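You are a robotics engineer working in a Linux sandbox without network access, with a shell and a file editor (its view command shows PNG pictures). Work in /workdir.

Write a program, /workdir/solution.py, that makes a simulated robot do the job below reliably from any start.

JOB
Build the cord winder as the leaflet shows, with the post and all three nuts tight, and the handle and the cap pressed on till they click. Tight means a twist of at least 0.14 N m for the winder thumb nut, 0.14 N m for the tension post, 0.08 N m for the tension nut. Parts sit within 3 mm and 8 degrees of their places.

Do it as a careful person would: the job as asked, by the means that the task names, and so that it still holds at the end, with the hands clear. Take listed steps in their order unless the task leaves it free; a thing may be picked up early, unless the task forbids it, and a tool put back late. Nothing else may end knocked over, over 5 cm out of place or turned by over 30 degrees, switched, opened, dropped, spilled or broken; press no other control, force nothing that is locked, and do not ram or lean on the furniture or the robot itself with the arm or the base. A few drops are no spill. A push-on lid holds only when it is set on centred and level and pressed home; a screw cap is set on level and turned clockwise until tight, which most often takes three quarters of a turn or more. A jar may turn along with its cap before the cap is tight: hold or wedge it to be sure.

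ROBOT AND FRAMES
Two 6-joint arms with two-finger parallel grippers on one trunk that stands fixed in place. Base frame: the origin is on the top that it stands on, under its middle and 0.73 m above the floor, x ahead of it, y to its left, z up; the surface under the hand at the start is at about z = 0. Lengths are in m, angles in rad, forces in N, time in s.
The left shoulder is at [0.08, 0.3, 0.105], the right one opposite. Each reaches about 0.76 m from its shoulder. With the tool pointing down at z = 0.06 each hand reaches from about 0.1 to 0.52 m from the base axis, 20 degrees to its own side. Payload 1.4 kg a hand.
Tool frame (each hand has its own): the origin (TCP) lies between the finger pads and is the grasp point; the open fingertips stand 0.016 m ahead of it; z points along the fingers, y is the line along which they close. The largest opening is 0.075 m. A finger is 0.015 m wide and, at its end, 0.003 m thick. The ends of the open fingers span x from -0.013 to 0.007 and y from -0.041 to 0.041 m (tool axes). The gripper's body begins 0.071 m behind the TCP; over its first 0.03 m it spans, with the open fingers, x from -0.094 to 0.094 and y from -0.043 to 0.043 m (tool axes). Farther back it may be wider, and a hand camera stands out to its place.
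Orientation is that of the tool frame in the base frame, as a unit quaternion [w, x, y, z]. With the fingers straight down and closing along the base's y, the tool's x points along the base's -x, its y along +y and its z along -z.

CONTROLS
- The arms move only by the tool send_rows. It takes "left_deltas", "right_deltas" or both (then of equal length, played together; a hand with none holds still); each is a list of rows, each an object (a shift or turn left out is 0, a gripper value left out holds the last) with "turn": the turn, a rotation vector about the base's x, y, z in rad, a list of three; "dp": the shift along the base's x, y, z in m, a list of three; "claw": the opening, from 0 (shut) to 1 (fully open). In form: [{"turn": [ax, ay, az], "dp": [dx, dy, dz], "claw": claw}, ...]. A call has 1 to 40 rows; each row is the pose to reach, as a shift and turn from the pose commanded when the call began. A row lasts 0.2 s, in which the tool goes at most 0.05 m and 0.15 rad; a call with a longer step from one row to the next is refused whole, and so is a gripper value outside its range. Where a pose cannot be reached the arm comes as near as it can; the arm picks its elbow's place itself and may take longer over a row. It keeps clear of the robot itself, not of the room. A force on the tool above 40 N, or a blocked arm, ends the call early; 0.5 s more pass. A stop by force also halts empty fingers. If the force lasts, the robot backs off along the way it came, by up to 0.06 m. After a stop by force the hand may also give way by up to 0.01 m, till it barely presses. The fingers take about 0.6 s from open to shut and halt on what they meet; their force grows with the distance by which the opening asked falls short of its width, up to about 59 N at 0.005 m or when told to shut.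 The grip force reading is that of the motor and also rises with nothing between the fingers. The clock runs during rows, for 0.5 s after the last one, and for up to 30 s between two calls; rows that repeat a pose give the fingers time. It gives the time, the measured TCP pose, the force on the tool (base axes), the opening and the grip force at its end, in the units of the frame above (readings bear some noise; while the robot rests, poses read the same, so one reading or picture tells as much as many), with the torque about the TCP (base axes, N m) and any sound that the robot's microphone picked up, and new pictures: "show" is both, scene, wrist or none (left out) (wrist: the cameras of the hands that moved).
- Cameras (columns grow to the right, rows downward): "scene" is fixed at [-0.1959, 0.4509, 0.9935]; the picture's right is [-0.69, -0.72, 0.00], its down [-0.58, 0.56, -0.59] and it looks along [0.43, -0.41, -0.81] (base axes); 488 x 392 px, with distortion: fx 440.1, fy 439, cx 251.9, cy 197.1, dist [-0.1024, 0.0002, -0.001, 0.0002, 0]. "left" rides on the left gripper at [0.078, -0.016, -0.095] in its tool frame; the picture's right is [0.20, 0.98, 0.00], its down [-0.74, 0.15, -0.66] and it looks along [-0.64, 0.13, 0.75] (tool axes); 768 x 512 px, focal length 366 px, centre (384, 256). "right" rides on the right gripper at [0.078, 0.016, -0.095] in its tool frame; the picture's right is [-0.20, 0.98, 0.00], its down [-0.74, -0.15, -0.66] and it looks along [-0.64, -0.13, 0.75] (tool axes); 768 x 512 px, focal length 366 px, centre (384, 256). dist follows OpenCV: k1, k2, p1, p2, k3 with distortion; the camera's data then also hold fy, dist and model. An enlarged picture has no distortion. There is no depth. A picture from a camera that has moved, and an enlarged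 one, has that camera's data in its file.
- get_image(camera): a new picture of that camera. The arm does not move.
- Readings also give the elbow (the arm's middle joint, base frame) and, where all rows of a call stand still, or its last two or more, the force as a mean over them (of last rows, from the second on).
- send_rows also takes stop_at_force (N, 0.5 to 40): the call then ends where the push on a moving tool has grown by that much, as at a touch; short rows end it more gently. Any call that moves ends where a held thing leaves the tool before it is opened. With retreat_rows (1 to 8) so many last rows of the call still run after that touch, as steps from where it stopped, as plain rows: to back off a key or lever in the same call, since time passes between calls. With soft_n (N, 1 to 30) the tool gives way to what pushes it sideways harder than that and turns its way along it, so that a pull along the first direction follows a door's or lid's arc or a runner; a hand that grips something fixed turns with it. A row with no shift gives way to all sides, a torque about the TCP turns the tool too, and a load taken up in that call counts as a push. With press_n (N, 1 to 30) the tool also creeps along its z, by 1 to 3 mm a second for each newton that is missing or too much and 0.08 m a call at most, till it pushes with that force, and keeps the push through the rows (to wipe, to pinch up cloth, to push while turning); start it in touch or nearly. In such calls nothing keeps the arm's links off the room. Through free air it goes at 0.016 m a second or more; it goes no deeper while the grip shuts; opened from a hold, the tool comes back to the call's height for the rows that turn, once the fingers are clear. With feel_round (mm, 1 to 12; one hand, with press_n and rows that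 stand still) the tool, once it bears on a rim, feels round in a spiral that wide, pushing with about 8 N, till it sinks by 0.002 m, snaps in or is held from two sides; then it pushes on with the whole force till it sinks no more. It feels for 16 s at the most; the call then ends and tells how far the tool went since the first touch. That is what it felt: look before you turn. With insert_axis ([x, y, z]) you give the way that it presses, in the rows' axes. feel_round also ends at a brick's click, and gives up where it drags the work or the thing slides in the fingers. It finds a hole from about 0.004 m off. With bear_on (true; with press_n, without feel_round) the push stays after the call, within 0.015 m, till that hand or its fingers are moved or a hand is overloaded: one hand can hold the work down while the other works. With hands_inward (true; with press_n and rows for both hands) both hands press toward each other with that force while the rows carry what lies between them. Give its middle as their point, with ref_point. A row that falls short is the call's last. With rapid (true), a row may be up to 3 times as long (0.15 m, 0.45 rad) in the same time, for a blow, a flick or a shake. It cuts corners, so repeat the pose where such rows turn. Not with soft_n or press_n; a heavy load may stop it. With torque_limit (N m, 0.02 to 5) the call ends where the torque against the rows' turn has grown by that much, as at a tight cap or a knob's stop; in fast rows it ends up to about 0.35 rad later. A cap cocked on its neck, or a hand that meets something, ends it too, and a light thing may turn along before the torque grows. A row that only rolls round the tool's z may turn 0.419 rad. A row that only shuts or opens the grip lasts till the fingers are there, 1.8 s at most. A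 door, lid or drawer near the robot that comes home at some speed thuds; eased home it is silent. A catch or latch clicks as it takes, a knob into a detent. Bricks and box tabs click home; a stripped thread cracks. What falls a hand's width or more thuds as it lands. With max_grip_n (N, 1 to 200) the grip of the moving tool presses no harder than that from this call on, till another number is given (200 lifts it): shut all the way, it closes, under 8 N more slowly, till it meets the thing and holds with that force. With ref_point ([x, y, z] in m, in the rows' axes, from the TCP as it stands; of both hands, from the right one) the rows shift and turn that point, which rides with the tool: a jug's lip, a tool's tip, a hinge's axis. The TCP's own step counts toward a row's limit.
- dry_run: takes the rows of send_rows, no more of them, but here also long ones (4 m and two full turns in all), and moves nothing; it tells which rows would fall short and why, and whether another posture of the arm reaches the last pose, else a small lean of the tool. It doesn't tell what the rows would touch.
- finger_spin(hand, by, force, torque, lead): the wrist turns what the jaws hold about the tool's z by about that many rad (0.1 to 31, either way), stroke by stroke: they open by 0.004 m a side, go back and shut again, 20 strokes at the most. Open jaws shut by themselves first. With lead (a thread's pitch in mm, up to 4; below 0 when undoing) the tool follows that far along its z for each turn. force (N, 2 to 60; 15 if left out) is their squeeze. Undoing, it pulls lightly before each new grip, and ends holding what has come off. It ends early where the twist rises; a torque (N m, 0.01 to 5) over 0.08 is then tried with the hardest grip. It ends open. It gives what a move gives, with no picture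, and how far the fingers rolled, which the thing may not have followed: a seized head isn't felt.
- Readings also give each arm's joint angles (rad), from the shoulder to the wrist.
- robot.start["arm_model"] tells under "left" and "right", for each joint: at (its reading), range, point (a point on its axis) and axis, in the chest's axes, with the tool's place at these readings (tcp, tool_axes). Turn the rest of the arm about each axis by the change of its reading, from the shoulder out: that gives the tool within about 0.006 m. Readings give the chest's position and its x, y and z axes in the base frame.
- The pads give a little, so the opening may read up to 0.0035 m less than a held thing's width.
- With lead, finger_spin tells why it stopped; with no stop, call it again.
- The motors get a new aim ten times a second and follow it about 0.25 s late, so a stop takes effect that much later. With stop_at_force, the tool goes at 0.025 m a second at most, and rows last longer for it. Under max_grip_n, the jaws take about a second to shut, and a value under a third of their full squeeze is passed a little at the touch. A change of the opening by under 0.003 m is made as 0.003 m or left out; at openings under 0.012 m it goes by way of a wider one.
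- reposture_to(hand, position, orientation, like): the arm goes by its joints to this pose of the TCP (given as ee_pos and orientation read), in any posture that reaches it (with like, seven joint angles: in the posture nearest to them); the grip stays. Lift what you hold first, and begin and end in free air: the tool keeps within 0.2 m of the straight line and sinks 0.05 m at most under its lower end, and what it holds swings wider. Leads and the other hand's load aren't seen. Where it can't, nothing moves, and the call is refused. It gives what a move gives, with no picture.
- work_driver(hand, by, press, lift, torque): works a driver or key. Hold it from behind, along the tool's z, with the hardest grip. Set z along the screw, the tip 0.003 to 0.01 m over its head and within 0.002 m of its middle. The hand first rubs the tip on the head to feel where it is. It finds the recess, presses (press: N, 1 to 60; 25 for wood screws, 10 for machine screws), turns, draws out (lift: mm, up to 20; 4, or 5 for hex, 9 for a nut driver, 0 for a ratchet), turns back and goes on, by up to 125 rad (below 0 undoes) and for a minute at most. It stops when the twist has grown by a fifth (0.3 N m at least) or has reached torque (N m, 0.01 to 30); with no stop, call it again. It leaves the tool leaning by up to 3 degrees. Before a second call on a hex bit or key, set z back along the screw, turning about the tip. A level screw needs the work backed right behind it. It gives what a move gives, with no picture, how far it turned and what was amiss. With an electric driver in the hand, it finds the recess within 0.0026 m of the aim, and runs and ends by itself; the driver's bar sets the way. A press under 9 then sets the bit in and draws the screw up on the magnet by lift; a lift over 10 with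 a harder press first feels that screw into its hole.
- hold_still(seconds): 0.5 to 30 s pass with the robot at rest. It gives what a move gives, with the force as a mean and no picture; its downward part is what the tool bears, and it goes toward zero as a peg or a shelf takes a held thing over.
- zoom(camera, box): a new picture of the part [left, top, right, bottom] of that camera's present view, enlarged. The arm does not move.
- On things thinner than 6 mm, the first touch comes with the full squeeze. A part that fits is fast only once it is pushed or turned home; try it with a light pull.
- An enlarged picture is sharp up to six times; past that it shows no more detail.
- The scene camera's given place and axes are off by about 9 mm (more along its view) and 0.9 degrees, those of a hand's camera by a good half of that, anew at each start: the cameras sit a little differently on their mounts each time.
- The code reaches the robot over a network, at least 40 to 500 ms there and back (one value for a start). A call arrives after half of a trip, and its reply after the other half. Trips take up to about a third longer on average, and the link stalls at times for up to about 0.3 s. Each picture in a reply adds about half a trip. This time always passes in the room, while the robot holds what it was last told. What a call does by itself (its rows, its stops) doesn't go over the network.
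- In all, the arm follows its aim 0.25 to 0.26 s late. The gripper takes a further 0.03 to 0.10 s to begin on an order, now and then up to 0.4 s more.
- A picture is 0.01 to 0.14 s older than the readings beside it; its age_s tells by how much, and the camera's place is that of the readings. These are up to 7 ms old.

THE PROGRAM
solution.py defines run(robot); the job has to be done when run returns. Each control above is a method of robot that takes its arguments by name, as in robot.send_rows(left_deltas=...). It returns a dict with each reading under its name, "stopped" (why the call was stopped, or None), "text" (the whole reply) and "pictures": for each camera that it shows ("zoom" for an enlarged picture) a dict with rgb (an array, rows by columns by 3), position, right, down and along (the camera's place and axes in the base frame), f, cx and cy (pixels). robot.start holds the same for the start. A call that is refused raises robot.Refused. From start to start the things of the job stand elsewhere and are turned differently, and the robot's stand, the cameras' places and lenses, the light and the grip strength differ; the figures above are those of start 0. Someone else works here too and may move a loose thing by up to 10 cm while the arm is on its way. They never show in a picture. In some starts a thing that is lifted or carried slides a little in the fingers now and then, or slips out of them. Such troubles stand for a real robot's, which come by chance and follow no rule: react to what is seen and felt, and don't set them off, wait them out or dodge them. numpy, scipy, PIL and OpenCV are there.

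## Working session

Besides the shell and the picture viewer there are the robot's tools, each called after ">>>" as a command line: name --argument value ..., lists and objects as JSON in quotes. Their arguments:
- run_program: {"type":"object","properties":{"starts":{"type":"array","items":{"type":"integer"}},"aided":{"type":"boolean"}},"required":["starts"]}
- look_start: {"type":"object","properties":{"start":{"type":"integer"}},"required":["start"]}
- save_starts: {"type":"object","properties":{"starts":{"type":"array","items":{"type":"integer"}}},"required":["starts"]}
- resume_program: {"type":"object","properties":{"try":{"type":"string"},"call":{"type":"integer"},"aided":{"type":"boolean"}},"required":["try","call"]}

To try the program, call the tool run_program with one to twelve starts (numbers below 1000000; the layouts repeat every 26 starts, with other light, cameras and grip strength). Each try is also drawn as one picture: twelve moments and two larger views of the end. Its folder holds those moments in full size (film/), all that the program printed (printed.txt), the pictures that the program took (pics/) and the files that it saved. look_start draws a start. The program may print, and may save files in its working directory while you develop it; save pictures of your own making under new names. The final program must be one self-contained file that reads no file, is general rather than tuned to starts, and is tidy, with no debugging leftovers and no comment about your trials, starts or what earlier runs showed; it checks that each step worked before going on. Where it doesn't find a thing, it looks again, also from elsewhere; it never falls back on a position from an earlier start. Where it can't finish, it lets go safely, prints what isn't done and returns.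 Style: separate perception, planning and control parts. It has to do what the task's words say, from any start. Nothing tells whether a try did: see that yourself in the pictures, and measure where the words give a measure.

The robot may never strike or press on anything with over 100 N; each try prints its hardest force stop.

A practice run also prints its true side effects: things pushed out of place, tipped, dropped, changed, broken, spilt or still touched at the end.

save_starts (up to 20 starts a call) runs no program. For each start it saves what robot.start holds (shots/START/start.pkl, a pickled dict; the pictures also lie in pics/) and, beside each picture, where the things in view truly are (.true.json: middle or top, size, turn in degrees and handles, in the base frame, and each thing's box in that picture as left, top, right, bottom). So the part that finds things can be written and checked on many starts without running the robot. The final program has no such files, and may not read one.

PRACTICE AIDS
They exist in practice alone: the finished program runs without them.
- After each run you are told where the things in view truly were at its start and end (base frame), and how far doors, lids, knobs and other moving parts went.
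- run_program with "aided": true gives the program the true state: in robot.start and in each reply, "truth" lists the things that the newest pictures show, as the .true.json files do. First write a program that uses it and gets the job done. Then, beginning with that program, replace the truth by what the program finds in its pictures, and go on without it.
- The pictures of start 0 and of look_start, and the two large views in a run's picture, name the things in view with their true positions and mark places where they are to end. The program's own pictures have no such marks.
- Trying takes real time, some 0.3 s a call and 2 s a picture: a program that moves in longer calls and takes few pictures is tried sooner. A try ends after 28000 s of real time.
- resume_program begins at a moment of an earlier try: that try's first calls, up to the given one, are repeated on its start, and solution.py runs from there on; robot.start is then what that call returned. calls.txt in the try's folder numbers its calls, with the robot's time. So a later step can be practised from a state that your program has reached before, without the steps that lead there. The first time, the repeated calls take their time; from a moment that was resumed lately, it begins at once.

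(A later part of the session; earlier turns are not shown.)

```bash
cd /workdir && cat src/a_geometry.py src/b_mesh.py
```

```text
import copy
import numpy as np
import cv2
from scipy import ndimage
from scipy.spatial.transform import Rotation

# ======================================================================================
# Geometry and kinematics
# ======================================================================================

MM = 0.001
DEG = np.pi / 180
EX, EY, EZ = np.eye(3)


def unit(v):
    v = np.asarray(v, float)
    return v / np.maximum(np.linalg.norm(v, axis=-1, keepdims=True), 1e-12)


def rot(vector):
    return cv2.Rodrigues(np.asarray(vector, float))[0]


def rotvec(matrix):
    return Rotation.from_matrix(matrix).as_rotvec()


def pose(position=(0, 0, 0), rotation=None):
    T = np.eye(4)
    T[:3, 3] = position
    if rotation is not None:
        T[:3, :3] = rotation
    return T


def inv(T):
    return pose(-T[:3, :3].T @ T[:3, 3], T[:3, :3].T)


def apply(T, points):
    return np.asarray(points, float) @ T[:3, :3].T + T[:3, 3]


def shifted(T, shift):
    return pose(T[:3, 3] + shift, T[:3, :3])


def turned(T, vector, about=None):
    """T turned by a rotation vector (outer axes) about a point, by default its own origin."""
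    about = T[:3, 3] if about is None else np.asarray(about, float)
    R = rot(vector)
    return pose(about + R @ (T[:3, 3] - about), R @ T[:3, :3])


def nudged(T, step):
    """T after a step of six numbers: a shift and a turn about its own origin, in outer axes."""
    return pose(T[:3, 3] + step[:3], rot(step[3:]) @ T[:3, :3])


def difference(T, reference):
    """The step of six numbers that takes reference to T."""
    return np.r_[T[:3, 3] - reference[:3, 3], rotvec(T[:3, :3] @ reference[:3, :3].T)]


def swing_between(a, b):
    """The shortest rotation vector that takes direction a to direction b."""
    axis = np.cross(a, b)
    size = np.linalg.norm(axis)
    if size < 1e-9:
        return np.zeros(3) if np.dot(a, b) > 0 else np.pi * unit(np.cross(a, [0.3, 0.5, 0.8]))
    return axis / size * np.arctan2(size, np.dot(a, b))


def angle_between(a, b):
    return np.arctan2(np.linalg.norm(np.cross(a, b)), np.dot(a, b))


def wrap(angle, period=2 * np.pi):
    return (angle + period / 2) % period - period / 2


def heading(angle):
    return np.array([np.cos(angle), np.sin(angle), 0.0])


def azimuth(v):
    return np.arctan2(v[1], v[0])


class Kinematics:
    """One arm. Joints: yaw, shoulder, elbow, pitch, swing, roll; all zero with the tool down."""

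    AXES = np.array([EZ, EY, EY, EY, EX, EZ])
    POINTS = np.array([[0, 0, 0], [0.02, 0, 0], [0.02, 0, 0.264], [0.265, 0, 0.324],
                       [0.265, 0, 0.25], [0.265, 0, 0.25]])
    TOOL = pose([0.221, 0, 0.0837], np.diag([-1.0, 1.0, -1.0]))
    ZERO = np.array([0, 0, 1, 1, 1, 0]) * np.pi / 2
    REAL_JOINTS = [0, 1, 3, 4, 5, 6]

    def __init__(self, side, start):
        model = start["arm_model"][side]
        self.mirror = 1 if side == "left" else -1
        self.signs = np.array([-self.mirror, 1, 1, 1, self.mirror, self.mirror])
        self.origin = np.array([*model["point"][0][:2], start["chest position"][2]])
        limits = (np.array(model["range"])[self.REAL_JOINTS].T - self.ZERO) * self.signs
        self.lower, self.upper = limits.min(0), limits.max(0)

    def from_reading(self, angles):
        return (np.array(angles)[self.REAL_JOINTS] - self.ZERO) * self.signs

    def to_reading(self, q):
        return np.insert(q * self.signs + self.ZERO, 2, 0.0)

    def chain(self, q):
        """The tool's pose, and a point on each joint's axis with that axis."""
        T = pose(self.origin)
        points, axes = np.zeros((6, 3)), np.zeros((6, 3))
        for i, (point, axis) in enumerate(zip(self.POINTS, self.AXES)):
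            points[i], axes[i] = apply(T, point), T[:3, :3] @ axis
            R = rot(axis * q[i])
            T = T @ pose(point - R @ point, R)
        return T @ self.TOOL, points, axes

    def forward(self, q):
        return self.chain(q)[0]

    def jacobian(self, q):
        T, points, axes = self.chain(q)
        return np.vstack([np.cross(axes, T[:3, 3] - points).T, axes.T])

    def inverse(self, T):
        """The elbow-up joint angles for a tool pose, or None if it is too far; limits are not checked."""
        wrist = apply(T @ inv(self.TOOL), self.POINTS[4]) - self.origin
        yaw = azimuth(wrist)
        R = rot(-yaw * EZ) @ T[:3, :3] @ self.TOOL[:3, :3].T
        lean = np.arctan2(R[0, 2], R[2, 2])
        swing = -np.arcsin(np.clip(R[1, 2], -1, 1))
        roll = np.arctan2(R[1, 0], R[1, 1])
        upper, fore, hand = np.diff(self.POINTS[1:5], axis=0)
        x = np.hypot(wrist[0], wrist[1]) - self.POINTS[1, 0] - hand[2] * np.sin(lean)
        z = wrist[2] - hand[2] * np.cos(lean)
        a, b = np.linalg.norm(upper), np.linalg.norm(fore)
        cosine = (x * x + z * z - a * a - b * b) / (2 * a * b)
        if abs(cosine) > 1:
            return None
        bend = np.arccos(cosine)
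        shoulder = np.arctan2(x, z) - np.arctan2(b * np.sin(bend), a + b * cosine)
        elbow = bend - np.arctan2(fore[0], fore[2])
        return np.array([yaw, shoulder, elbow, lean - shoulder - elbow, swing, roll])

    def margin(self, q):
        """How far the nearest joint is from its end."""
        return -1.0 if q is None else min((q - self.lower).min(), (self.upper - q).min())


# ======================================================================================
# Shapes
# ======================================================================================

def ring(radius, z, count, centre=(0, 0)):
    """A loop of points in mm; radius is a number or one number for each point."""
    angles = np.arange(count) * 2 * np.pi / count
    return np.c_[centre[0] + radius * np.cos(angles), centre[1] + radius * np.sin(angles), np.full(count, z)]


def lathe(profile, count=32, centre=(0, 0)):
    """A solid of revolution. Its (radius, z) profile runs outward along the bottom, up, and back in."""
    evened = 2 / (1 + np.cos(np.pi / count)) if count > 6 else 1
    return np.array([ring(np.asarray(r) * evened, z, count, centre) for r, z in profile])


def cylinder(radius, bottom, top, count=24, centre=(0, 0)):
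    return lathe([(0, bottom), (radius, bottom), (radius, top), (0, top)], count, centre)


def prism(outline, bottom, top):
    """A star-shaped, anticlockwise outline drawn out along z."""
    outline = np.asarray(outline, float)
    middle = np.tile(outline.mean(0), (len(outline), 1))
    levels = [(middle, bottom), (outline, bottom), (outline, top), (middle, top)]
    return np.array([np.c_[xy, np.full(len(xy), z)] for xy, z in levels])


def rounded_box(x0, x1, y0, y1, radius=0.0):
    steps = np.linspace(0, np.pi / 2, 5 if radius else 1)
    corners = [(x1 - radius, y1 - radius), (x0 + radius, y1 - radius),
               (x0 + radius, y0 + radius), (x1 - radius, y0 + radius)]
    return np.array([(x + radius * np.cos(a + k * np.pi / 2), y + radius * np.sin(a + k * np.pi / 2))
                     for k, (x, y) in enumerate(corners) for a in steps])


def gear_outline(teeth, pitch_radius):
    """Teeth given by their half widths at three radii, the first tooth along x."""
    flank = np.array([(pitch_radius + rise, half) for rise, half in TOOTH])
    tooth = np.vstack([flank * [1, -1], flank[::-1]])
    return np.vstack([tooth @ rot(EZ * k * 2 * np.pi / teeth)[:2, :2].T for k in range(teeth)])


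class Mesh:
    """Solids, each a stack of loops in mm, with the edges that can show in a picture."""

    CREASE = np.cos(38 * DEG)

    def __init__(self, *solids):
        self.solids = solids
        vertices, quads, edges, sides, used = [], [], [], [], 0
        for loops in solids:
            here = used + np.arange(loops.shape[0] * loops.shape[1]).reshape(loops.shape[:2])
            beside, above = np.roll(here, -1, 1), np.roll(here, -1, 0)
            quads.append(np.stack([here, beside, np.roll(beside, -1, 0), above], -1).reshape(-1, 4))
            edges += [np.stack([here, beside], -1), np.stack([above, here], -1)]
            sides += [np.stack([here, np.roll(here, 1, 0)], -1), np.stack([here, np.roll(here, 1, 1)], -1)]
            vertices.append(loops.reshape(-1, 3) * MM)
            used += here.size
        self.vertices, self.quads = np.vstack(vertices), np.vstack(quads)
        corners = self.vertices[self.quads]
        areas = np.cross(corners[:, 2] - corners[:, 0], corners[:, 3] - corners[:, 1])
        self.normals, self.middles = unit(areas), corners.mean(1)
        self.areas = np.linalg.norm(areas, axis=1) / 2
        edges, sides = (np.vstack([a.reshape(-1, 2) for a in group]) for group in (edges, sides))
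        real = (self.areas[sides] > 1e-11).all(1)
        self.edges, self.sides = edges[real], sides[real]
        self.sharp = np.einsum("ij,ij->i", *self.normals[self.sides.T]) < self.CREASE
        self.centre = (self.vertices.min(0) + self.vertices.max(0)) / 2
        self.size = np.linalg.norm(self.vertices - self.centre, axis=1).max()

    def facing(self, eye):
        return (np.einsum("ij,ij->i", self.normals, eye - self.middles) > 0) & (self.areas > 1e-11)

    def reach_of_rays(self, eye, points):
        """How far along each ray from the eye to a point the mesh is met, as a share of the way."""
        rays = points - eye
        share = np.full(len(points), np.inf)
        near = np.linalg.norm(np.cross(unit(rays), self.centre - eye), axis=1) < self.size
        if near.any():
            quads = self.quads[self.facing(eye)]
            a, b, c = (self.vertices[np.vstack([quads[:, :3], quads[:, [0, 2, 3]]])] - eye).transpose(1, 0, 2)
            volume = np.einsum("ij,ij->i", a, np.cross(b, c))
            solid = np.abs(volume) > 1e-13
            weights = [(rays[near] @ (np.cross(p, q)[solid] / volume[solid, None]).T)
                       for p, q in ((b, c), (c, a), (a, b))]
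            inside = (weights[0] >= 0) & (weights[1] >= 0) & (weights[2] >= 0)
            share[near] = 1 / np.maximum((sum(weights) * inside).max(1, initial=0), 1e-9)
        return share

    def hides(self, eye, points, slack=0.6 * MM):
        return self.reach_of_rays(eye, points) < 1 - slack / np.linalg.norm(points - eye, axis=1)

    def edge_points(self, eye, count):
        """Evenly spread points on the creases and contours that face the eye.

        Gives the points, the edges' directions (the front face lies to their left), and which are contours."""
        front = self.facing(eye)[self.sides]
        contour = front[:, 0] != front[:, 1]
        chosen = np.flatnonzero(contour | (self.sharp & front[:, 0]))
        ends = np.where(front[chosen, :1], self.edges[chosen], self.edges[chosen, ::-1])
        a, b = self.vertices[ends.T]
        lengths = np.linalg.norm(unit(b - eye) - unit(a - eye), axis=1)
        total = np.cumsum(lengths)
        marks = (np.arange(count) + 0.5) * total[-1] / count
        index = np.searchsorted(total, marks)
        along = 1 - (total[index] - marks) / lengths[index]
        self.last_samples = ends[index], along
        return a[index] + (b - a)[index] * along[:, None], unit(b - a)[index], contour[chosen][index]
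```

```bash
cd /workdir && cat src/d_picture.py tools/dev.py tools/useexp.sh tools/hdr.py exp/raw.py
```

```text
# ======================================================================================
# Perception: pictures and fitting shapes to them
# ======================================================================================

class Picture:
    """A pinhole picture with its colour gradients."""

    CHANNELS = np.array([[0.33, 0.34, 0.33], [1.0, -1.0, 0.0], [0.4, 0.4, -0.8]], np.float32)

    def __init__(self, data):
        self.rgb = data["rgb"]
        self.height, self.width = self.rgb.shape[:2]
        self.f, self.centre = data["f"], np.array([data["cx"], data["cy"]]) - 0.5
        axes = np.array([data["right"], data["down"], data["along"]]).T
        self.read_pose = pose(data["position"], Rotation.from_matrix(axes).as_matrix())
        self._gradients, self._maps = {}, None

    def window(self, middle, half_width, scale):
        """A square cut-out, rescaled; what lies outside the picture repeats its border."""
        part = copy.copy(self)
        side = int(2 * half_width * scale) + 1
        corner = np.asarray(middle) - half_width
        source = self.rgb if scale > 0.7 else cv2.GaussianBlur(self.rgb, (0, 0), 0.4 / scale)
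        part.rgb = cv2.warpAffine(source, np.c_[np.eye(2), -corner] * scale, (side, side), borderMode=cv2.BORDER_REPLICATE)
        part.height = part.width = side
        part.f, part.centre = self.f * scale, (self.centre - corner) * scale
        part._gradients, part._maps = {}, None
        return part

    def project(self, points):
        return self.f * points[..., :2] / np.maximum(points[..., 2:], 1e-3) + self.centre

    def rays(self, pixels):
        flat = (np.asarray(pixels, float) - self.centre) / self.f
        return np.concatenate([flat, np.ones_like(flat[..., :1])], -1)

    def contains(self, pixels, border=0):
        return ((pixels >= border) & (pixels <= np.array([self.width, self.height]) - 1 - border)).all(-1)

    def gradients(self, blur):
        """The gradients of brightness and two colour differences along columns and rows, in units of the grain."""
        if blur not in self._gradients:
            channels = cv2.transform(self.rgb.astype(np.float32), self.CHANNELS)
            smooth = cv2.GaussianBlur(channels, (0, 0), blur)
            dx, dy = (cv2.Sobel(smooth, cv2.CV_32F, *order, scale=1 / 8) for order in ((1, 0), (0, 1)))
            grain = np.median(np.abs(dx[::4, ::4]), axis=(0, 1)) * 1.5 + 0.15 / blur
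            self._gradients[blur] = dx / grain, dy / grain
        return self._gradients[blur]

    def edge_maps(self):
        """For eight directions of the normal, how surely each pixel lies on such an edge."""
        if self._maps is None:
            dx, dy = self.gradients(1.0)
            xx, xy, yy = (dx * dx).sum(-1), (dx * dy).sum(-1), (dy * dy).sum(-1)
            sure = (xx + yy) / (xx + yy + 25) / (xx + yy + 1e-6)
            self._maps = [sure * np.maximum((xx - yy) * np.float32(np.cos(a)) + 2 * xy * np.float32(np.sin(a)), 0) ** 2
                          / (xx + yy + 1e-6) for a in np.arange(8) * np.pi / 4]
        return self._maps

    def edge_strength(self, pixels, normals, blur):
        """How strong an edge with the given normal is at each of the pixels (rows: normals)."""
        dx, dy = (sample(g, pixels) for g in self.gradients(blur))
        nx, ny = normals.astype(np.float32).T[:, :, None, None]
        across = np.sqrt(((dx * nx + dy * ny) ** 2).sum(-1))
        along = np.sqrt(((dx * ny - dy * nx) ** 2).sum(-1))
        return np.maximum(across - along, 0)


def sample(image, pixels):
    pixels = np.ascontiguousarray(pixels, np.float32)
    flat = pixels.ndim == 2
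    values = cv2.remap(image, pixels[None] if flat else pixels, None, cv2.INTER_LINEAR, borderMode=cv2.BORDER_REPLICATE)
    return values[0] if flat else values


class Edges:
    """The edge points of a mesh that a picture should show; poses are in the camera's axes."""

    def __init__(self, picture, mesh, T, others=(), count=400):
        eye = inv(T)[:3, 3]
        points, directions, contour = mesh.edge_points(eye, count)
        seen = apply(T, points)
        keep = (seen[:, 2] > 0.02) & picture.contains(picture.project(seen), 3)
        keep[keep] = ~mesh.hides(eye, points[keep])
        self.unhidden = max(keep.sum(), 1)
        for other, place in others:
            back = inv(place)
            keep[keep] = ~other.hides(back[:3, 3], apply(back, seen[keep]))
        self.keep = keep
        self.picture, self.mesh = picture, mesh
        self.points, self.directions, self.contour = points[keep], directions[keep], contour[keep]

    def __len__(self):
        return len(self.points)

    def drawn(self, T):
        """Pixels, and normals that point away from the front face."""
        seen = apply(T, self.points)
        pixels = self.picture.project(seen)
        tangent = unit(self.picture.project(seen + 1e-4 * self.directions @ T[:3, :3].T) - pixels)
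        return pixels, np.c_[-tangent[:, 1], tangent[:, 0]]

    def jacobian(self, T, normals):
        """How each point moves along its normal with a step of the pose."""
        seen = apply(T, self.points)
        pull = np.c_[normals, -np.einsum("ij,ij->i", normals, seen[:, :2]) / seen[:, 2]] * self.picture.f / seen[:, 2:]
        return np.hstack([pull, np.cross(seen - T[:3, 3], pull)])

    def search(self, T, reach):
        """For each point the offset to the likeliest edge along its normal, and how sure that edge is."""
        pixels, normals = self.drawn(T)
        blur = 1.0 if reach < 7 else 1.6
        spacing = max(0.5, reach / 16)
        steps = np.arange(-reach - spacing, reach + 1.5 * spacing, spacing)
        strength = self.picture.edge_strength(pixels[:, None] + steps[:, None] * normals[:, None], normals, blur)
        before, middle, after = strength[:, :-2], strength[:, 1:-1], strength[:, 2:]
        merit = (middle > before) * (middle >= after) * np.log1p((middle / 3) ** 2) * np.exp(-1.5 * (steps[1:-1] / reach) ** 2)
        rows, best = np.arange(len(pixels)), merit.argmax(1)
        before, middle, after = before[rows, best], middle[rows, best], after[rows, best]
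        offsets = steps[1 + best] + spacing * np.clip(0.5 * (after - before) / np.maximum(2 * middle - before - after, 1e-6), -0.5, 0.5)
        sureness = (merit[rows, best] > 0) * middle ** 3 / (middle ** 3 + 4 ** 3)
        return offsets, sureness, normals


class Fit:
    """A mesh's pose in the camera's axes, with the information that the picture gave and the share of edges found."""

    def __init__(self, T, information, support, visible):
        self.pose, self.information, self.support, self.visible = T, information, support, visible


def fit_edges(picture, mesh, T, prior, spread, others=(), reaches=(10, 6, 4, 2.5, 2), count=400):
    """Refine the pose T. The prior pose holds with the covariance spread (of a step of six numbers)."""
    firmness = np.linalg.inv(spread)
    edges = None
    for turn, reach in enumerate(reaches):
        if turn % 2 == 0:
            edges = Edges(picture, mesh, T, others, count)
        if len(edges) < 8:
            return Fit(T, np.zeros((6, 6)), 0.0, 0.0)
        offsets, sureness, normals = edges.search(T, reach)
        J = edges.jacobian(T, normals)
        scale, away, step = max(0.3 * reach, 0.6), difference(T, prior), np.zeros(6)
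        worth = min(1.0, 40 / len(edges)) / scale ** 2
        for _ in range(5):
            agreement = sureness / (1 + ((offsets - J @ step) / scale) ** 2) ** 1.5
            information = (J.T * agreement) @ J * worth
            step = np.linalg.solve(information + firmness, J.T @ (agreement * offsets) * worth - firmness @ away)
        T = nudged(T, step)
    support = (sureness * (np.abs(offsets - J @ step) < 1.2)).mean()
    return Fit(T, information, support, len(edges) / edges.unhidden)


def slide_search(picture, mesh, T, radius, others=(), count=160):
    """Slide the mesh's edges over the picture by up to radius pixels. Gives the best score and its pose."""
    edges = Edges(picture, mesh, T, others, count)
    if len(edges) < 12:
        return 0.0, T
    pixels, normals = edges.drawn(T)
    bins = np.round(np.arctan2(normals[:, 1], normals[:, 0]) * 8 / np.pi).astype(int) % 8
    maps, side = picture.edge_maps(), 2 * radius + 1
    score = np.zeros((side, side), np.float32)
    for (u, v), k in zip(np.round(pixels).astype(int) - radius, bins):
        patch = maps[k][max(v, 0):v + side, max(u, 0):u + side]
        score[max(-v, 0):, max(-u, 0):][:patch.shape[0], :patch.shape[1]] += patch
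    _, best, _, place = cv2.minMaxLoc(score)
    middle = apply(T, mesh.centre)
    aim = picture.rays(picture.project(middle) + np.array(place) - radius)
    return best / len(edges), turned(T, swing_between(middle, aim), about=np.zeros(3))
# development helpers (not part of the solution)
import glob, pickle, time, os, sys
def load_src(g, upto=None):
    for f in sorted(glob.glob('/workdir/src/*.py')):
        if upto and os.path.basename(f)[0]>upto: break
        exec(compile(open(f).read(), f, 'exec'), g)
class Recorder:
    def __init__(s, robot):
        s._r=robot; s.start=robot.start; s.Refused=robot.Refused; s._f=open('log.pkl','wb'); s._t=time.time(); s._n=0
        s._dump('start',{},robot.start)
    def _dump(s,name,kw,r):
        d={k:v for k,v in r.items() if k!='pictures'}
        d['pictures']={c:{k:v for k,v in p.items() if k!='rgb'} for c,p in r.get('pictures',{}).items()}
        pickle.dump((s._n,name,kw,d,time.time()-s._t),s._f); s._f.flush(); s._n+=1
    def note(s,tag,**kw):
        pickle.dump((s._n-1,'note:'+tag,kw,{},time.time()-s._t),s._f); s._f.flush()
    def __getattr__(s,name):
        fn=getattr(s._r,name)
        def call(**kw):
            try: r=fn(**kw)
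            except s.Refused as e:
                s._dump(name,kw,{'text':'REFUSED '+str(e)}); raise
            s._dump(name,kw,r); return r
        return call
def read_log(run):
    out=[]; f=open(run+'/log.pkl','rb')
    while True:
        try: out.append(pickle.load(f))
        except EOFError: return out
def pic_files(run):
    """(call index, camera) -> png file, by order."""
    L=read_log(run); out={}
    for cam in ('left','right','scene','zoom'):
        files=sorted(glob.glob(run+f'/pics/*_{cam}.png'),key=lambda f:int(os.path.basename(f).split('_')[0]))
        calls=[n for n,name,kw,r,t in L if cam in r.get('pictures',{})]
        if len(files)!=len(calls): print('picture count differs',cam,len(files),len(calls))
        for n,f in zip(calls,files): out[n,cam]=f
    return out
def load_pic(run,n,cam,L=None,F=None):
    import cv2
    L=L or read_log(run); F=F or pic_files(run)
    r=next(r for m,name,kw,r,t in L if m==n and not name.startswith('note'))
    p=dict(r['pictures'][cam]); p['rgb']=cv2.imread(F[n,cam])[:,:,::-1].copy()
    return p
#!/bin/bash
cat > /workdir/solution.py <<F
import sys; sys.path.insert(0,'/workdir/tools')
import dev; dev.load_src(globals())
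F
cat "$@" >> /workdir/solution.py
import sys,time,pickle,json,glob,os; sys.path.insert(0,'/workdir/tools')
import dev,viz; dev.load_src(globals())
np.set_printoptions(precision=2,suppress=True,linewidth=170)
U6=np.array([1e3]*3+[1/DEG]*3)
exec(open('/workdir/tools/pfit.py').read()); exec(open('/workdir/tools/shapes.py').read())
class Raw:
    def __init__(s,robot,side):
        s.r=robot; s.side=side; s.k=Kinematics(side,robot.start)
        s.q=s.k.from_reading(robot.start[side+'_joint angles'])
    def reposture(s,q):
        T=s.k.forward(q); x,y,z,w=Rotation.from_matrix(T[:3,:3]).as_quat()
        r=s.r.reposture_to(hand=s.side,position=list(T[:3,3]),orientation=[w,x,y,z]); s.q=q.copy()
        s.r.note('cmd',side=s.side,q=q); return r
    def go(s,q,extra=0,claw=None,speed=1,**kw):
        assert s.k.margin(q)>0.005,(q,)
        T0=s.k.forward(s.q); n=1
        while True:
            Ts=[s.k.forward(s.q+(q-s.q)*i/n) for i in range(n+1)]
            D=np.array([difference(b,a) for a,b in zip(Ts,Ts[1:])])
            if np.linalg.norm(D[:,:3],axis=1).max()<0.04*speed and np.linalg.norm(D[:,3:],axis=1).max()<0.14*speed: break
            n+=1
        rows=[]
        for T in Ts[1:]+[Ts[-1]]*extra:
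            d=difference(T,T0); rows.append({'dp':d[:3].tolist(),'turn':d[3:].tolist()})
            if claw is not None: rows[-1]['claw']=claw
        r=s.r.send_rows(**{s.side+'_deltas':rows},**kw); s.q=q.copy()
        s.r.note('cmd',side=s.side,q=q); return r
    def tool(s,p,roll=0,tilt=0,side_tilt=0):
        az=azimuth(np.array(p)-s.k.origin)
        return pose(p,rot(az*EZ)@rot(-tilt*EY)@rot(side_tilt*EX)@rot(roll*EZ)@s.k.TOOL[:3,:3])
```

```bash
cd /workdir && cat tools/shapes.py tools/pfit.py tools/viz.py tools/parts0.py tools/calib0.py
```

```text
def mirrored(S,side): return [(L*[1,-1,1])[:,::-1] for L in S] if side=='left' else S
def fingers(p,arg):
    gap,side=arg; g=NS(p); S=[]
    def level(z,yo,yb):
        a=(16-z)/(16-g.zt); yi=g.yi1*a; xb=g.xb0+(g.xb1-g.xb0)*a
        return [(g.xf,yi,z),(g.xf,yo,z),(xb,yb,z),(xb,yi,z)]
    for s,(t0,zk,yk,zu,yu,yt) in ((1,(g.t0,g.zk,g.yk,g.zu,g.yu,g.yt)),(-1,(g.t0b,g.zkb,g.ykb,g.zub,g.yub,g.ytb))):
        L=np.array([level(g.zt,yt,yt),level(zu,yu,yu),level(zk,yk,yk),level(g.tip,t0,t0)])
        L=np.concatenate([np.broadcast_to(L[:1].mean(1,keepdims=True),(1,4,3)),L,np.broadcast_to(L[-1:].mean(1,keepdims=True),(1,4,3))])+[0,gap*500,0]
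        S.append(L if s>0 else (L*[1,-1,1])[:,::-1])
    return Mesh(*mirrored(S,side))
def body(gap,side):
    return Mesh(*mirrored([prism(rounded_box(-90,5,-gap*500-26,-gap*500+37),-75,-59),prism(rounded_box(-90,-6,-45,45),-100,-66)],side))
def nominal_mount(d,side):
    k=Kinematics(side,d); q=k.from_reading(d[side+'_joint angles']); return inv(k.forward(q))@Picture(d['pictures'][side]).read_pose
P0=dict(x0=-160,x1=127,w=47,h=14,rc=8,bx0=-149,bx1=116,by=36,bw=6.7,bh=1.2,cx=-101,ix=-40.5,cw=15.5,iw=10,rw=9.5,wh=15,sr=5,tr=3,cs=54,ct=66,is_=34,it=43,rs=85,rt=97,px=62,pr=3,sx=106,sw=3,sl=6.5)
def plate(p,a=0):
    g=NS(p)
    S=[prism(rounded_box(g.x0,g.x1,-g.w,g.w,g.rc),0,g.h),cylinder(g.pr,g.h-1,g.h+.02,16,(g.px,0)),prism(rounded_box(g.sx-g.sw,g.sx+g.sw,-g.sl,g.sl),g.h-1,g.h+.02)]
    for x in(g.bx0,g.bx1):
        for y in(-g.by,g.by): S+=[cylinder(g.bw,g.h-1,g.h+g.bh,20,(x,y))]
    for x,w,s,t in((g.cx,g.cw,g.cs,g.ct),(g.ix,g.iw,g.is_,g.it),(0,g.rw,g.rs,g.rt)):
        S+=[cylinder(w,g.h-1,g.wh,24,(x,0)),lathe([(0,g.wh-.5),(g.sr,g.wh-.5),(g.sr,s),(g.tr,s+.5),(g.tr,t),(0,t)],16,(x,0))]
    return Mesh(*S)
def teeth(g,n,r):
    global TOOTH
    TOOTH=[(g.t0,g.w0),(0,g.w1),(g.t2,g.w2)]; return gear_outline(n,r)
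TP=dict(t0=-3.2,w0=2.3,w1=1.8,t2=2,w2=.8)
def tube(ri,ro,z0,z1,n=32): return lathe([(ri,z0),(ro,z0),(ro,z1),(ri,z1)],n)
def hexr(af,n=36): return af/2/np.cos(wrap(np.arange(n)*2*np.pi/n,np.pi/3))
def rings(prof,n=36,centre=(0,0)): return np.array([ring(r,z,n,centre) for r,z in prof])
def stadium(x0,x1,r,n=9):
    a=np.linspace(-np.pi/2,np.pi/2,n); return np.vstack([np.c_[x1+r*np.cos(a),r*np.sin(a)],[[x0,r],[x0,-r]]])
def swap(L): return L[...,[2,1,0]][:,::-1]
SH={
'idler':(dict(TP,h=10,rh=10,H=20,rb=5.2),'H',lambda g:[prism(teeth(g,20,25),0,g.h),tube(g.rb,g.rh,g.h-.5,g.H)]),
'crank':(dict(TP,h=10,rh=12,H=38,rb=5.2,za=32,wa=9,xa=50,rp=3,Hp=62),'Hp',lambda g:[prism(teeth(g,28,35),0,g.h),tube(g.rb,g.rh,g.h-.5,g.H),prism(stadium(7,g.xa,g.wa),g.za,g.H-.01),cylinder(g.rp,g.H-1,g.Hp,16,(g.xa,0))]),
'pinion':(dict(TP,h=10,rc=11,hc=12,af=16,hh=18,rt=7.5,H=70,rb=5.2),'H',lambda g:[prism(teeth(g,12,15),0,g.h),cylinder(g.rc,g.h-.5,g.hc),lathe([(0,g.h),(g.af/1.732,g.h),(g.af/1.732,g.hh),(0,g.hh)],6),tube(g.rb,g.rt,g.h,g.H,24)]),
'dflange':(dict(R=28,h=5,rh=13.5,H=12,af=16.5),'R',lambda g:[rings([(hexr(g.af),0),(g.R,0),(g.R,g.h),(g.rh,g.h),(g.rh,g.H),(hexr(g.af),g.H)])]),
'core':(dict(R=16.8,ri=14.3,H=44),'H',lambda g:[tube(g.ri,g.R,0,g.H)]),
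'tflange':(dict(R=28,h=7,rh=13.5,H=12,rb=7.8),'R H rh',lambda g:[lathe([(g.rb,0),(g.rh,0),(g.rh,g.h),(g.R,g.h),(g.R,g.H),(g.rb,g.H)],40)]),
'nut':(dict(R=11.8,h=4,rh=7,H=14,rb=3.2),'H rh R',lambda g:[lathe([(g.rb,0),(g.rh,0),(g.rh,g.h),(g.R,g.h),(g.R,g.H),(g.rb,g.H)])]),
'tnut':(dict(R=9.8,h=4,rh=6,H=13,rb=3.2),'H rh R',lambda g:[lathe([(g.rb,0),(g.rh,0),(g.rh,g.h),(g.R,g.h),(g.R,g.H),(g.rb,g.H)])]),
'cap':(dict(R=9,h=9.7,rt=7.7,H=11),'R',lambda g:[lathe([(0,0),(g.R,0),(g.R,g.h),(g.rt,g.H),(0,g.H)])]),
'disc1':(dict(R=14,t=.6,rf=8.5,H=4.5,rb=3.3),'R',lambda g:[lathe([(g.rb,g.H-1),(g.rf,g.H-1),(g.R,0),(g.R,g.t),(g.rf,g.H),(g.rb,g.H)])]),
'disc2':(dict(R=14,t=.6,rf=8.5,H=4.5,rb=3.3,zf=1),'R H',lambda g:[lathe([(g.rb,0),(g.rf,0),(g.R,g.H-g.t),(g.R,g.H),(g.rf,g.zf),(g.rb,g.zf)])]),
'post':(dict(r0=2.9,z1=7,R=8.8,z2=37,r2=7,z3=43,r3=2.9,H=70),'H',lambda g:[lathe([(0,0),(g.r0,0),(g.r0,g.z1),(g.R,g.z1),(g.R,g.z2),(g.r2,g.z2),(g.r2,g.z3),(g.r3,g.z3),(g.r3,g.H),(0,g.H)],24)]),
'guide':(dict(t=4,w=9,z0=12,zc=48,re=5),'z0',lambda g:[swap(prism(stadium(g.z0,g.zc,g.w),-g.t,g.t)),swap(cylinder(g.re,-g.t-.3,g.t+.3,16,(g.zc,0)))]),
}
def param_fit(build,params,groups,free,reaches=(8,5,4,3,2.5,2,2),count=600,psig=2.0,verbose=True):
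    """groups: dicts with T, views=[(picture, arg, others[, pre])], spread(6x6); build(params,arg)->Mesh"""
    params=dict(params); p0=np.array([params[k] for k in free],float)
    for g in groups: g.setdefault('prior',g['T'].copy())
    for reach in reaches:
        cache={}
        def meshes(arg):
            if arg not in cache:
                m=build(params,arg); cache[arg]=(m,np.array([(build({**params,k:params[k]+.01},arg).vertices-m.vertices)/.01 for k in free]).reshape(len(free),-1,3))
            return cache[arg]
        data=[]
        for g in groups:
            Js=[];Ks=[];os_=[];ws=[]
            for pic,arg,others in g['views']:
                m,dV=meshes(arg); e=Edges(pic,m,g['T'],others,count); ends,al=m.last_samples
                if len(e)<8: continue
                ends,al=ends[e.keep],al[e.keep]
                o,w,nrm=e.search(g['T'],reach); J=e.jacobian(g['T'],nrm)
                dP=dV[:,ends[:,0]]*(1-al)[:,None]+dV[:,ends[:,1]]*al[:,None]
                Ks.append(np.einsum('kni,ni->nk',dP,J[:,:3]@g['T'][:3,:3])); Js.append(J); os_.append(o); ws.append(w)
            data.append((np.vstack(Js),np.vstack(Ks),np.hstack(os_),np.hstack(ws)) if Js else None)
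        sc=max(.3*reach,.6); dp=np.zeros(len(free)); steps=[np.zeros(6) for g in groups]
        for it in range(6):
            H=np.eye(len(free))/psig**2; b=-(np.array([params[k] for k in free])-p0)/psig**2; keep=[]
            for g,d,s in zip(groups,data,steps):
                if d is None: keep.append(None); continue
                J,K,o,w=d; r=o-J@s-K@dp; a=w/(1+(r/sc)**2)**1.5/sc**2*.2
                g['support']=(w*(abs(r)<1.2)).mean()
                Fm=np.linalg.inv(g['spread']); A=np.linalg.inv((J.T*a)@J+Fm); B=(J.T*a)@K; c=J.T@(a*o)-Fm@difference(g['T'],g['prior'])
                g['info']=(J.T*a)@J
                H+=(K.T*a)@K-B.T@A@B; b+=K.T@(a*o)-B.T@A@c; keep.append((A,B,c))
            dp=np.linalg.solve(H,b); steps=[np.zeros(6) if k is None else k[0]@(k[2]-k[1]@dp) for k in keep]
        for k,v in zip(free,dp): params[k]+=v
        for g,s in zip(groups,steps): g['T']=nudged(g['T'],s)
    if verbose:
        sd=np.sqrt(np.diag(np.linalg.inv(H)))
        print(' '.join(f'{k}={params[k]:.2f}'+(f'(±{s:.1f})' if s>.25 else '') for k,s in zip(free,sd)))
        print('support',np.array([g.get('support',0) for g in groups]))
    return params
class NS:
    def __init__(s,d): s.__dict__.update(d)
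import cv2, numpy as np, os
def overlay(g,pic,items,gamma=0.7,scale=1,others=(),count=700,crop=None):
    im=(255*(pic.rgb[:,:,::-1]/255.)**gamma).astype(np.uint8)
    allpx=[]
    for it in items:
        mesh,T=it[:2]
        e=g['Edges'](pic,mesh,T,others,count)
        if len(e): allpx.append((e.drawn(T)[0],it[2] if len(it)>2 else (0,255,0)))
    x0=y0=0
    if crop is not None and allpx:
        P=np.vstack([p for p,c in allpx]); c=(P.min(0)+P.max(0))/2; h=max(np.ptp(P,axis=0).max()/2*1.25,20)
        x0,y0=c-h; scale=crop/(2*h)
        im=cv2.warpAffine(im,np.array([[scale,0,-x0*scale],[0,scale,-y0*scale]]),(crop,crop),flags=cv2.INTER_CUBIC)
    elif scale!=1:
        im=cv2.warpAffine(im,np.array([[scale,0,0],[0,scale,0]],float),(int(pic.width*scale),int(pic.height*scale)),flags=cv2.INTER_CUBIC)
    im=np.ascontiguousarray(im)
    for P,c in allpx:
        for p in (P-[x0,y0])*scale:
            x,y=int(round(p[0])),int(round(p[1]))
            if 0<=x<im.shape[1] and 0<=y<im.shape[0]: im[y,x]=c; im[y,min(x+1,im.shape[1]-1)]=c
    return im
def sheet(ims,out,cols,labels=None):
    if os.path.exists(out): os.remove(out)
    h=max(i.shape[0] for i in ims); w=max(i.shape[1] for i in ims)
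    M=np.zeros(((len(ims)+cols-1)//cols*h,cols*w,3),np.uint8)
    for k,i in enumerate(ims):
        i=np.ascontiguousarray(i)
        if labels: cv2.putText(i,str(labels[k]),(3,12),0,0.42,(0,255,255),1)
        M[k//cols*h:k//cols*h+i.shape[0],k%cols*w:k%cols*w+i.shape[1]]=i
    cv2.imwrite(out,M)
exec(open('/workdir/tools/hdr.py').read())
run='/workdir/runs/006_start0'; L=dev.read_log(run); F=dev.pic_files(run)
fp,TT=pickle.load(open('v/fingers2.pkl','rb'))
occ={'right':[(fingers(fp,(.075,'right')),TT),(body(.075,'right'),TT)]}
TL=inv(nominal_mount(L[0][3] if False else pickle.load(open('shots/0/start.pkl','rb')),'left'))@nudged(np.eye(4),np.array([-2.89,3.86,3.39,-.23,-.87,-.44])/U6)
occ['left']=[(fingers(fp,(.075,'left')),TL),(body(.075,'left'),TL)]
def up(x,y,z,yaw): return pose([x,y,z],rot(EZ*yaw*DEG))
PW={'idler':up(.113,.041,0,-129),'crank':up(.36,.375,0,93)@pose([-.011,0,0]),'pinion':up(.378,-.035,0,163),'dflange':up(.37,-.268,0,-70),'core':up(.147,-.445,0,0),'tflange':up(.295,-.6,0,0),'nut':up(.236,-.456,.012,0),'tnut':up(.19,-.183,0,0),'cap':up(.297,.078,0,0),'disc1':up(.254,-.345,.017,0),'disc2':up(.254,-.41,.021,0),'guide':up(.37,-.472,.013,-90),'post':up(.192,-.563,.009,0)@pose([0,0,0],rot(EY*np.pi/2))@pose([0,0,-.035])}
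sides={n:kw['camera'] for n,name,kw,r,t in L if name=='zoom'}
ims=[];lab=[]; res=pickle.load(open('v/parts.pkl','rb')) if os.path.exists('v/parts.pkl') else {}
for name in sys.argv[1].split(','):
    p,fixed,b=SH[name]; build=lambda p,a=0:Mesh(*b(NS(p))); m=build(p); groups=[]
    yaws={'idler':np.arange(0,18,3),'crank':np.arange(-9,10,3),'pinion':np.arange(0,60,5),'dflange':np.arange(0,60,8),'post':np.arange(0,360,6)}.get(name,[0])
    for n,nm,kw,r,t in L:
        if nm=='note:part' and kw['name']==name:
            pic=Picture(dev.load_pic(run,n,'zoom',L,F)); o=occ[sides[n]]; T0=inv(pic.read_pose)@PW[name]; c=apply(T0,m.centre); sz=pic.f*m.size/c[2]
            w=pic.window(pic.project(c),sz+.022*pic.f/c[2],45/sz); cands=[]
            for y in yaws:
                for sc in(.96,1,1.04):
                    T=inv(pic.read_pose)@turned(PW[name],EZ*y*DEG,apply(PW[name],m.centre) if name=='post' else None); T=shifted(T,c*(sc-1))
                    cands.append(slide_search(w,m,T,int(.018*w.f/c[2]),o))
            cands.sort(key=lambda c:-c[0]); sp=np.diag([.005]*3+[.05]*3)**2
            f=max((fit_edges(pic,m,T,T,sp,o,reaches=(14,10,6,4,3)) for s,T in cands[:3]),key=lambda f:f.support)
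            if f.visible>.45: groups.append(dict(T=f.pose,prior=f.pose,views=[(pic,0,o)],spread=sp,n=n))
    print(name); p=param_fit(build,p,groups,[k for k in p if k not in fixed.split()],reaches=(10,8,6,5,4,3,3,2,2),count=900,psig=1.5)
    res[name]=p
    for g in groups[:3]:
        pic,_,o=g['views'][0]; ims.append(viz.overlay(globals(),pic,[(build(p),g['T'])],others=o,crop=330,count=450)); lab.append(name)
pickle.dump(res,open('v/parts.pkl','wb')); viz.sheet(ims,'v/a.png',5,lab)
exec(open('/workdir/tools/hdr.py').read())
from scipy.optimize import least_squares
p,G=pickle.load(open('v/plate1.pkl','rb')); fp,TT=pickle.load(open('v/fingers2.pkl','rb'))
M0,out=pickle.load(open('v/e2.pkl','rb')); Q={n:q for n,qc,q,C in out}; QC={n:qc for n,qc,q,C in out}
run='/workdir/runs/005_start0'; L=dev.read_log(run); F=dev.pic_files(run); k=Kinematics('right',L[0][3])
s=1/1.0135; p2={a:(14+(b-14)*s if a in('wh','cs','ct','is_','it','rs','rt') else b*s) for a,b in p.items()}; p2['h']=14
pickle.dump(p2,open('v/plate2.pkl','wb'))
if not os.path.exists('v/calobs.pkl'):
    m=plate(p2); occ=[(fingers(fp,(.075,'right')),TT),(body(.075,'right'),TT)]; obs=[]; G=dict(G); W=pickle.load(open('v/plateW.pkl','rb'))
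    for n in range(2,156):
        pic=Picture(dev.load_pic(run,n,'right',L,F)); T=G.get(n,inv(pic.read_pose)@W); T=pose(T[:3,3]*s,T[:3,:3])
        f=fit_edges(pic,m,T,T,np.diag([.05]*3+[.2]*3)**2,occ,reaches=(12,8,5,3,2,2,2),count=900); obs.append((n,f.pose,f.information,f.support,pic.read_pose))
    pickle.dump(obs,open('v/calobs.pkl','wb'))
obs=pickle.load(open('v/calobs.pkl','rb'))
def grav(q):
    T,P,A=k.chain(q); pts=[((P[1]+P[2])/2,1.3,1),((P[2]+P[3])/2,1.0,2),(P[4],.45,3),(apply(T,[-.044,0,-.14]),.35,4),(apply(T,[-.04,0,-.08]),.55,5)]
    return np.array([sum(np.cross(c-P[j],[0,0,-9.81*m])@A[j] for c,m,l in pts if l>=j) for j in range(6)])
prev=None; S={}
for n in sorted(Q):
    S[n]=np.tanh((QC[n]-Q[n])/.003)
def model(x,n,use):
    q=Q[n]; g=grav(q)
    qq=q+x[9:15]+use[0]*x[15:21]*g+use[1]*x[21:27]*np.tanh(g/.05)+use[2]*x[27:33]*S[n]+use[3]*x[33:39]*q+use[5]*(x[46:52]*np.sin(q)+x[52:58]*(np.cos(q)-1))
    return nudged(np.eye(4),use[4]*x[40:46])@k.forward(qq)@inv(TT)@nudged(np.eye(4),x[3:9])
def res(x,use,sel,raw=False):
    W=pose([x[0],x[1],0],rot(EZ*x[2])); R=[]
    for n,T,I,su,C in sel:
        Cm=model(x,n,use); Ct=W@inv(pose(T[:3,3]*(1+x[39]),T[:3,:3]))
        R.append(difference(Ct@TT,Cm@TT))
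    R=np.array(R)
    return R if raw else np.r_[(R/([.0005]*3+[.002]*3)).ravel(),x[3:]/.1]
sel=[o for o in obs if o[0]>110 and o[3]>.7]; print(len(sel))
x0=np.zeros(58); x0[:3]=.28,-.118,-np.pi/2
R=res(x0,[0]*6,sel,True)*U6; print('raw',R.mean(0),R.std(0))
for use in ([0,0,0,0,0,0],[1,0,0,0,0,0],[1,1,0,0,0,0],[1,0,1,0,0,0],[1,0,0,1,0,0],[1,0,0,0,1,0],[1,1,1,1,1,0]):
    x=least_squares(res,x0,args=(use,sel),loss='soft_l1',x_scale=.01,max_nfev=15).x; R=res(x,use,sel,True)*U6
    print(use,'rms',R.std(0),'W',x[:3]*[1e3,1e3,1/DEG],'scale %.4f'%x[39],'\n   mount',x[3:9]*U6,'off',x[9:15]/DEG)
    for u,nm,a in zip(use,('comp','bl_g','bl_dir','gain'),(15,21,27,33)):
        if u: print('   ',nm,x[a:a+6]/DEG)
    if use[4]: print('    base',x[40:46]*U6)
    if use==[1,0,0,0,0,0]: pickle.dump(x,open('v/x.pkl','wb')); xs=x
for j in range(6):
    print('joint',j,end=' ')
    for o in obs[1+18*j:19+18*j]:
        W=pose([xs[0],xs[1],0],rot(EZ*xs[2])); Tt=W@inv(pose(o[1][:3,3]*(1+xs[39]),o[1][:3,:3]))@inv(inv(TT)@nudged(np.eye(4),xs[3:9]))
        qt=k.inverse(Tt); print('(%d %.0f %.1f)'%(round((QC[o[0]]-QC[2])[j]*1e3),(Q[o[0]]-QC[2])[j]*1e3,(qt-Q[o[0]])[j]*1e3),end='')
    print()
```

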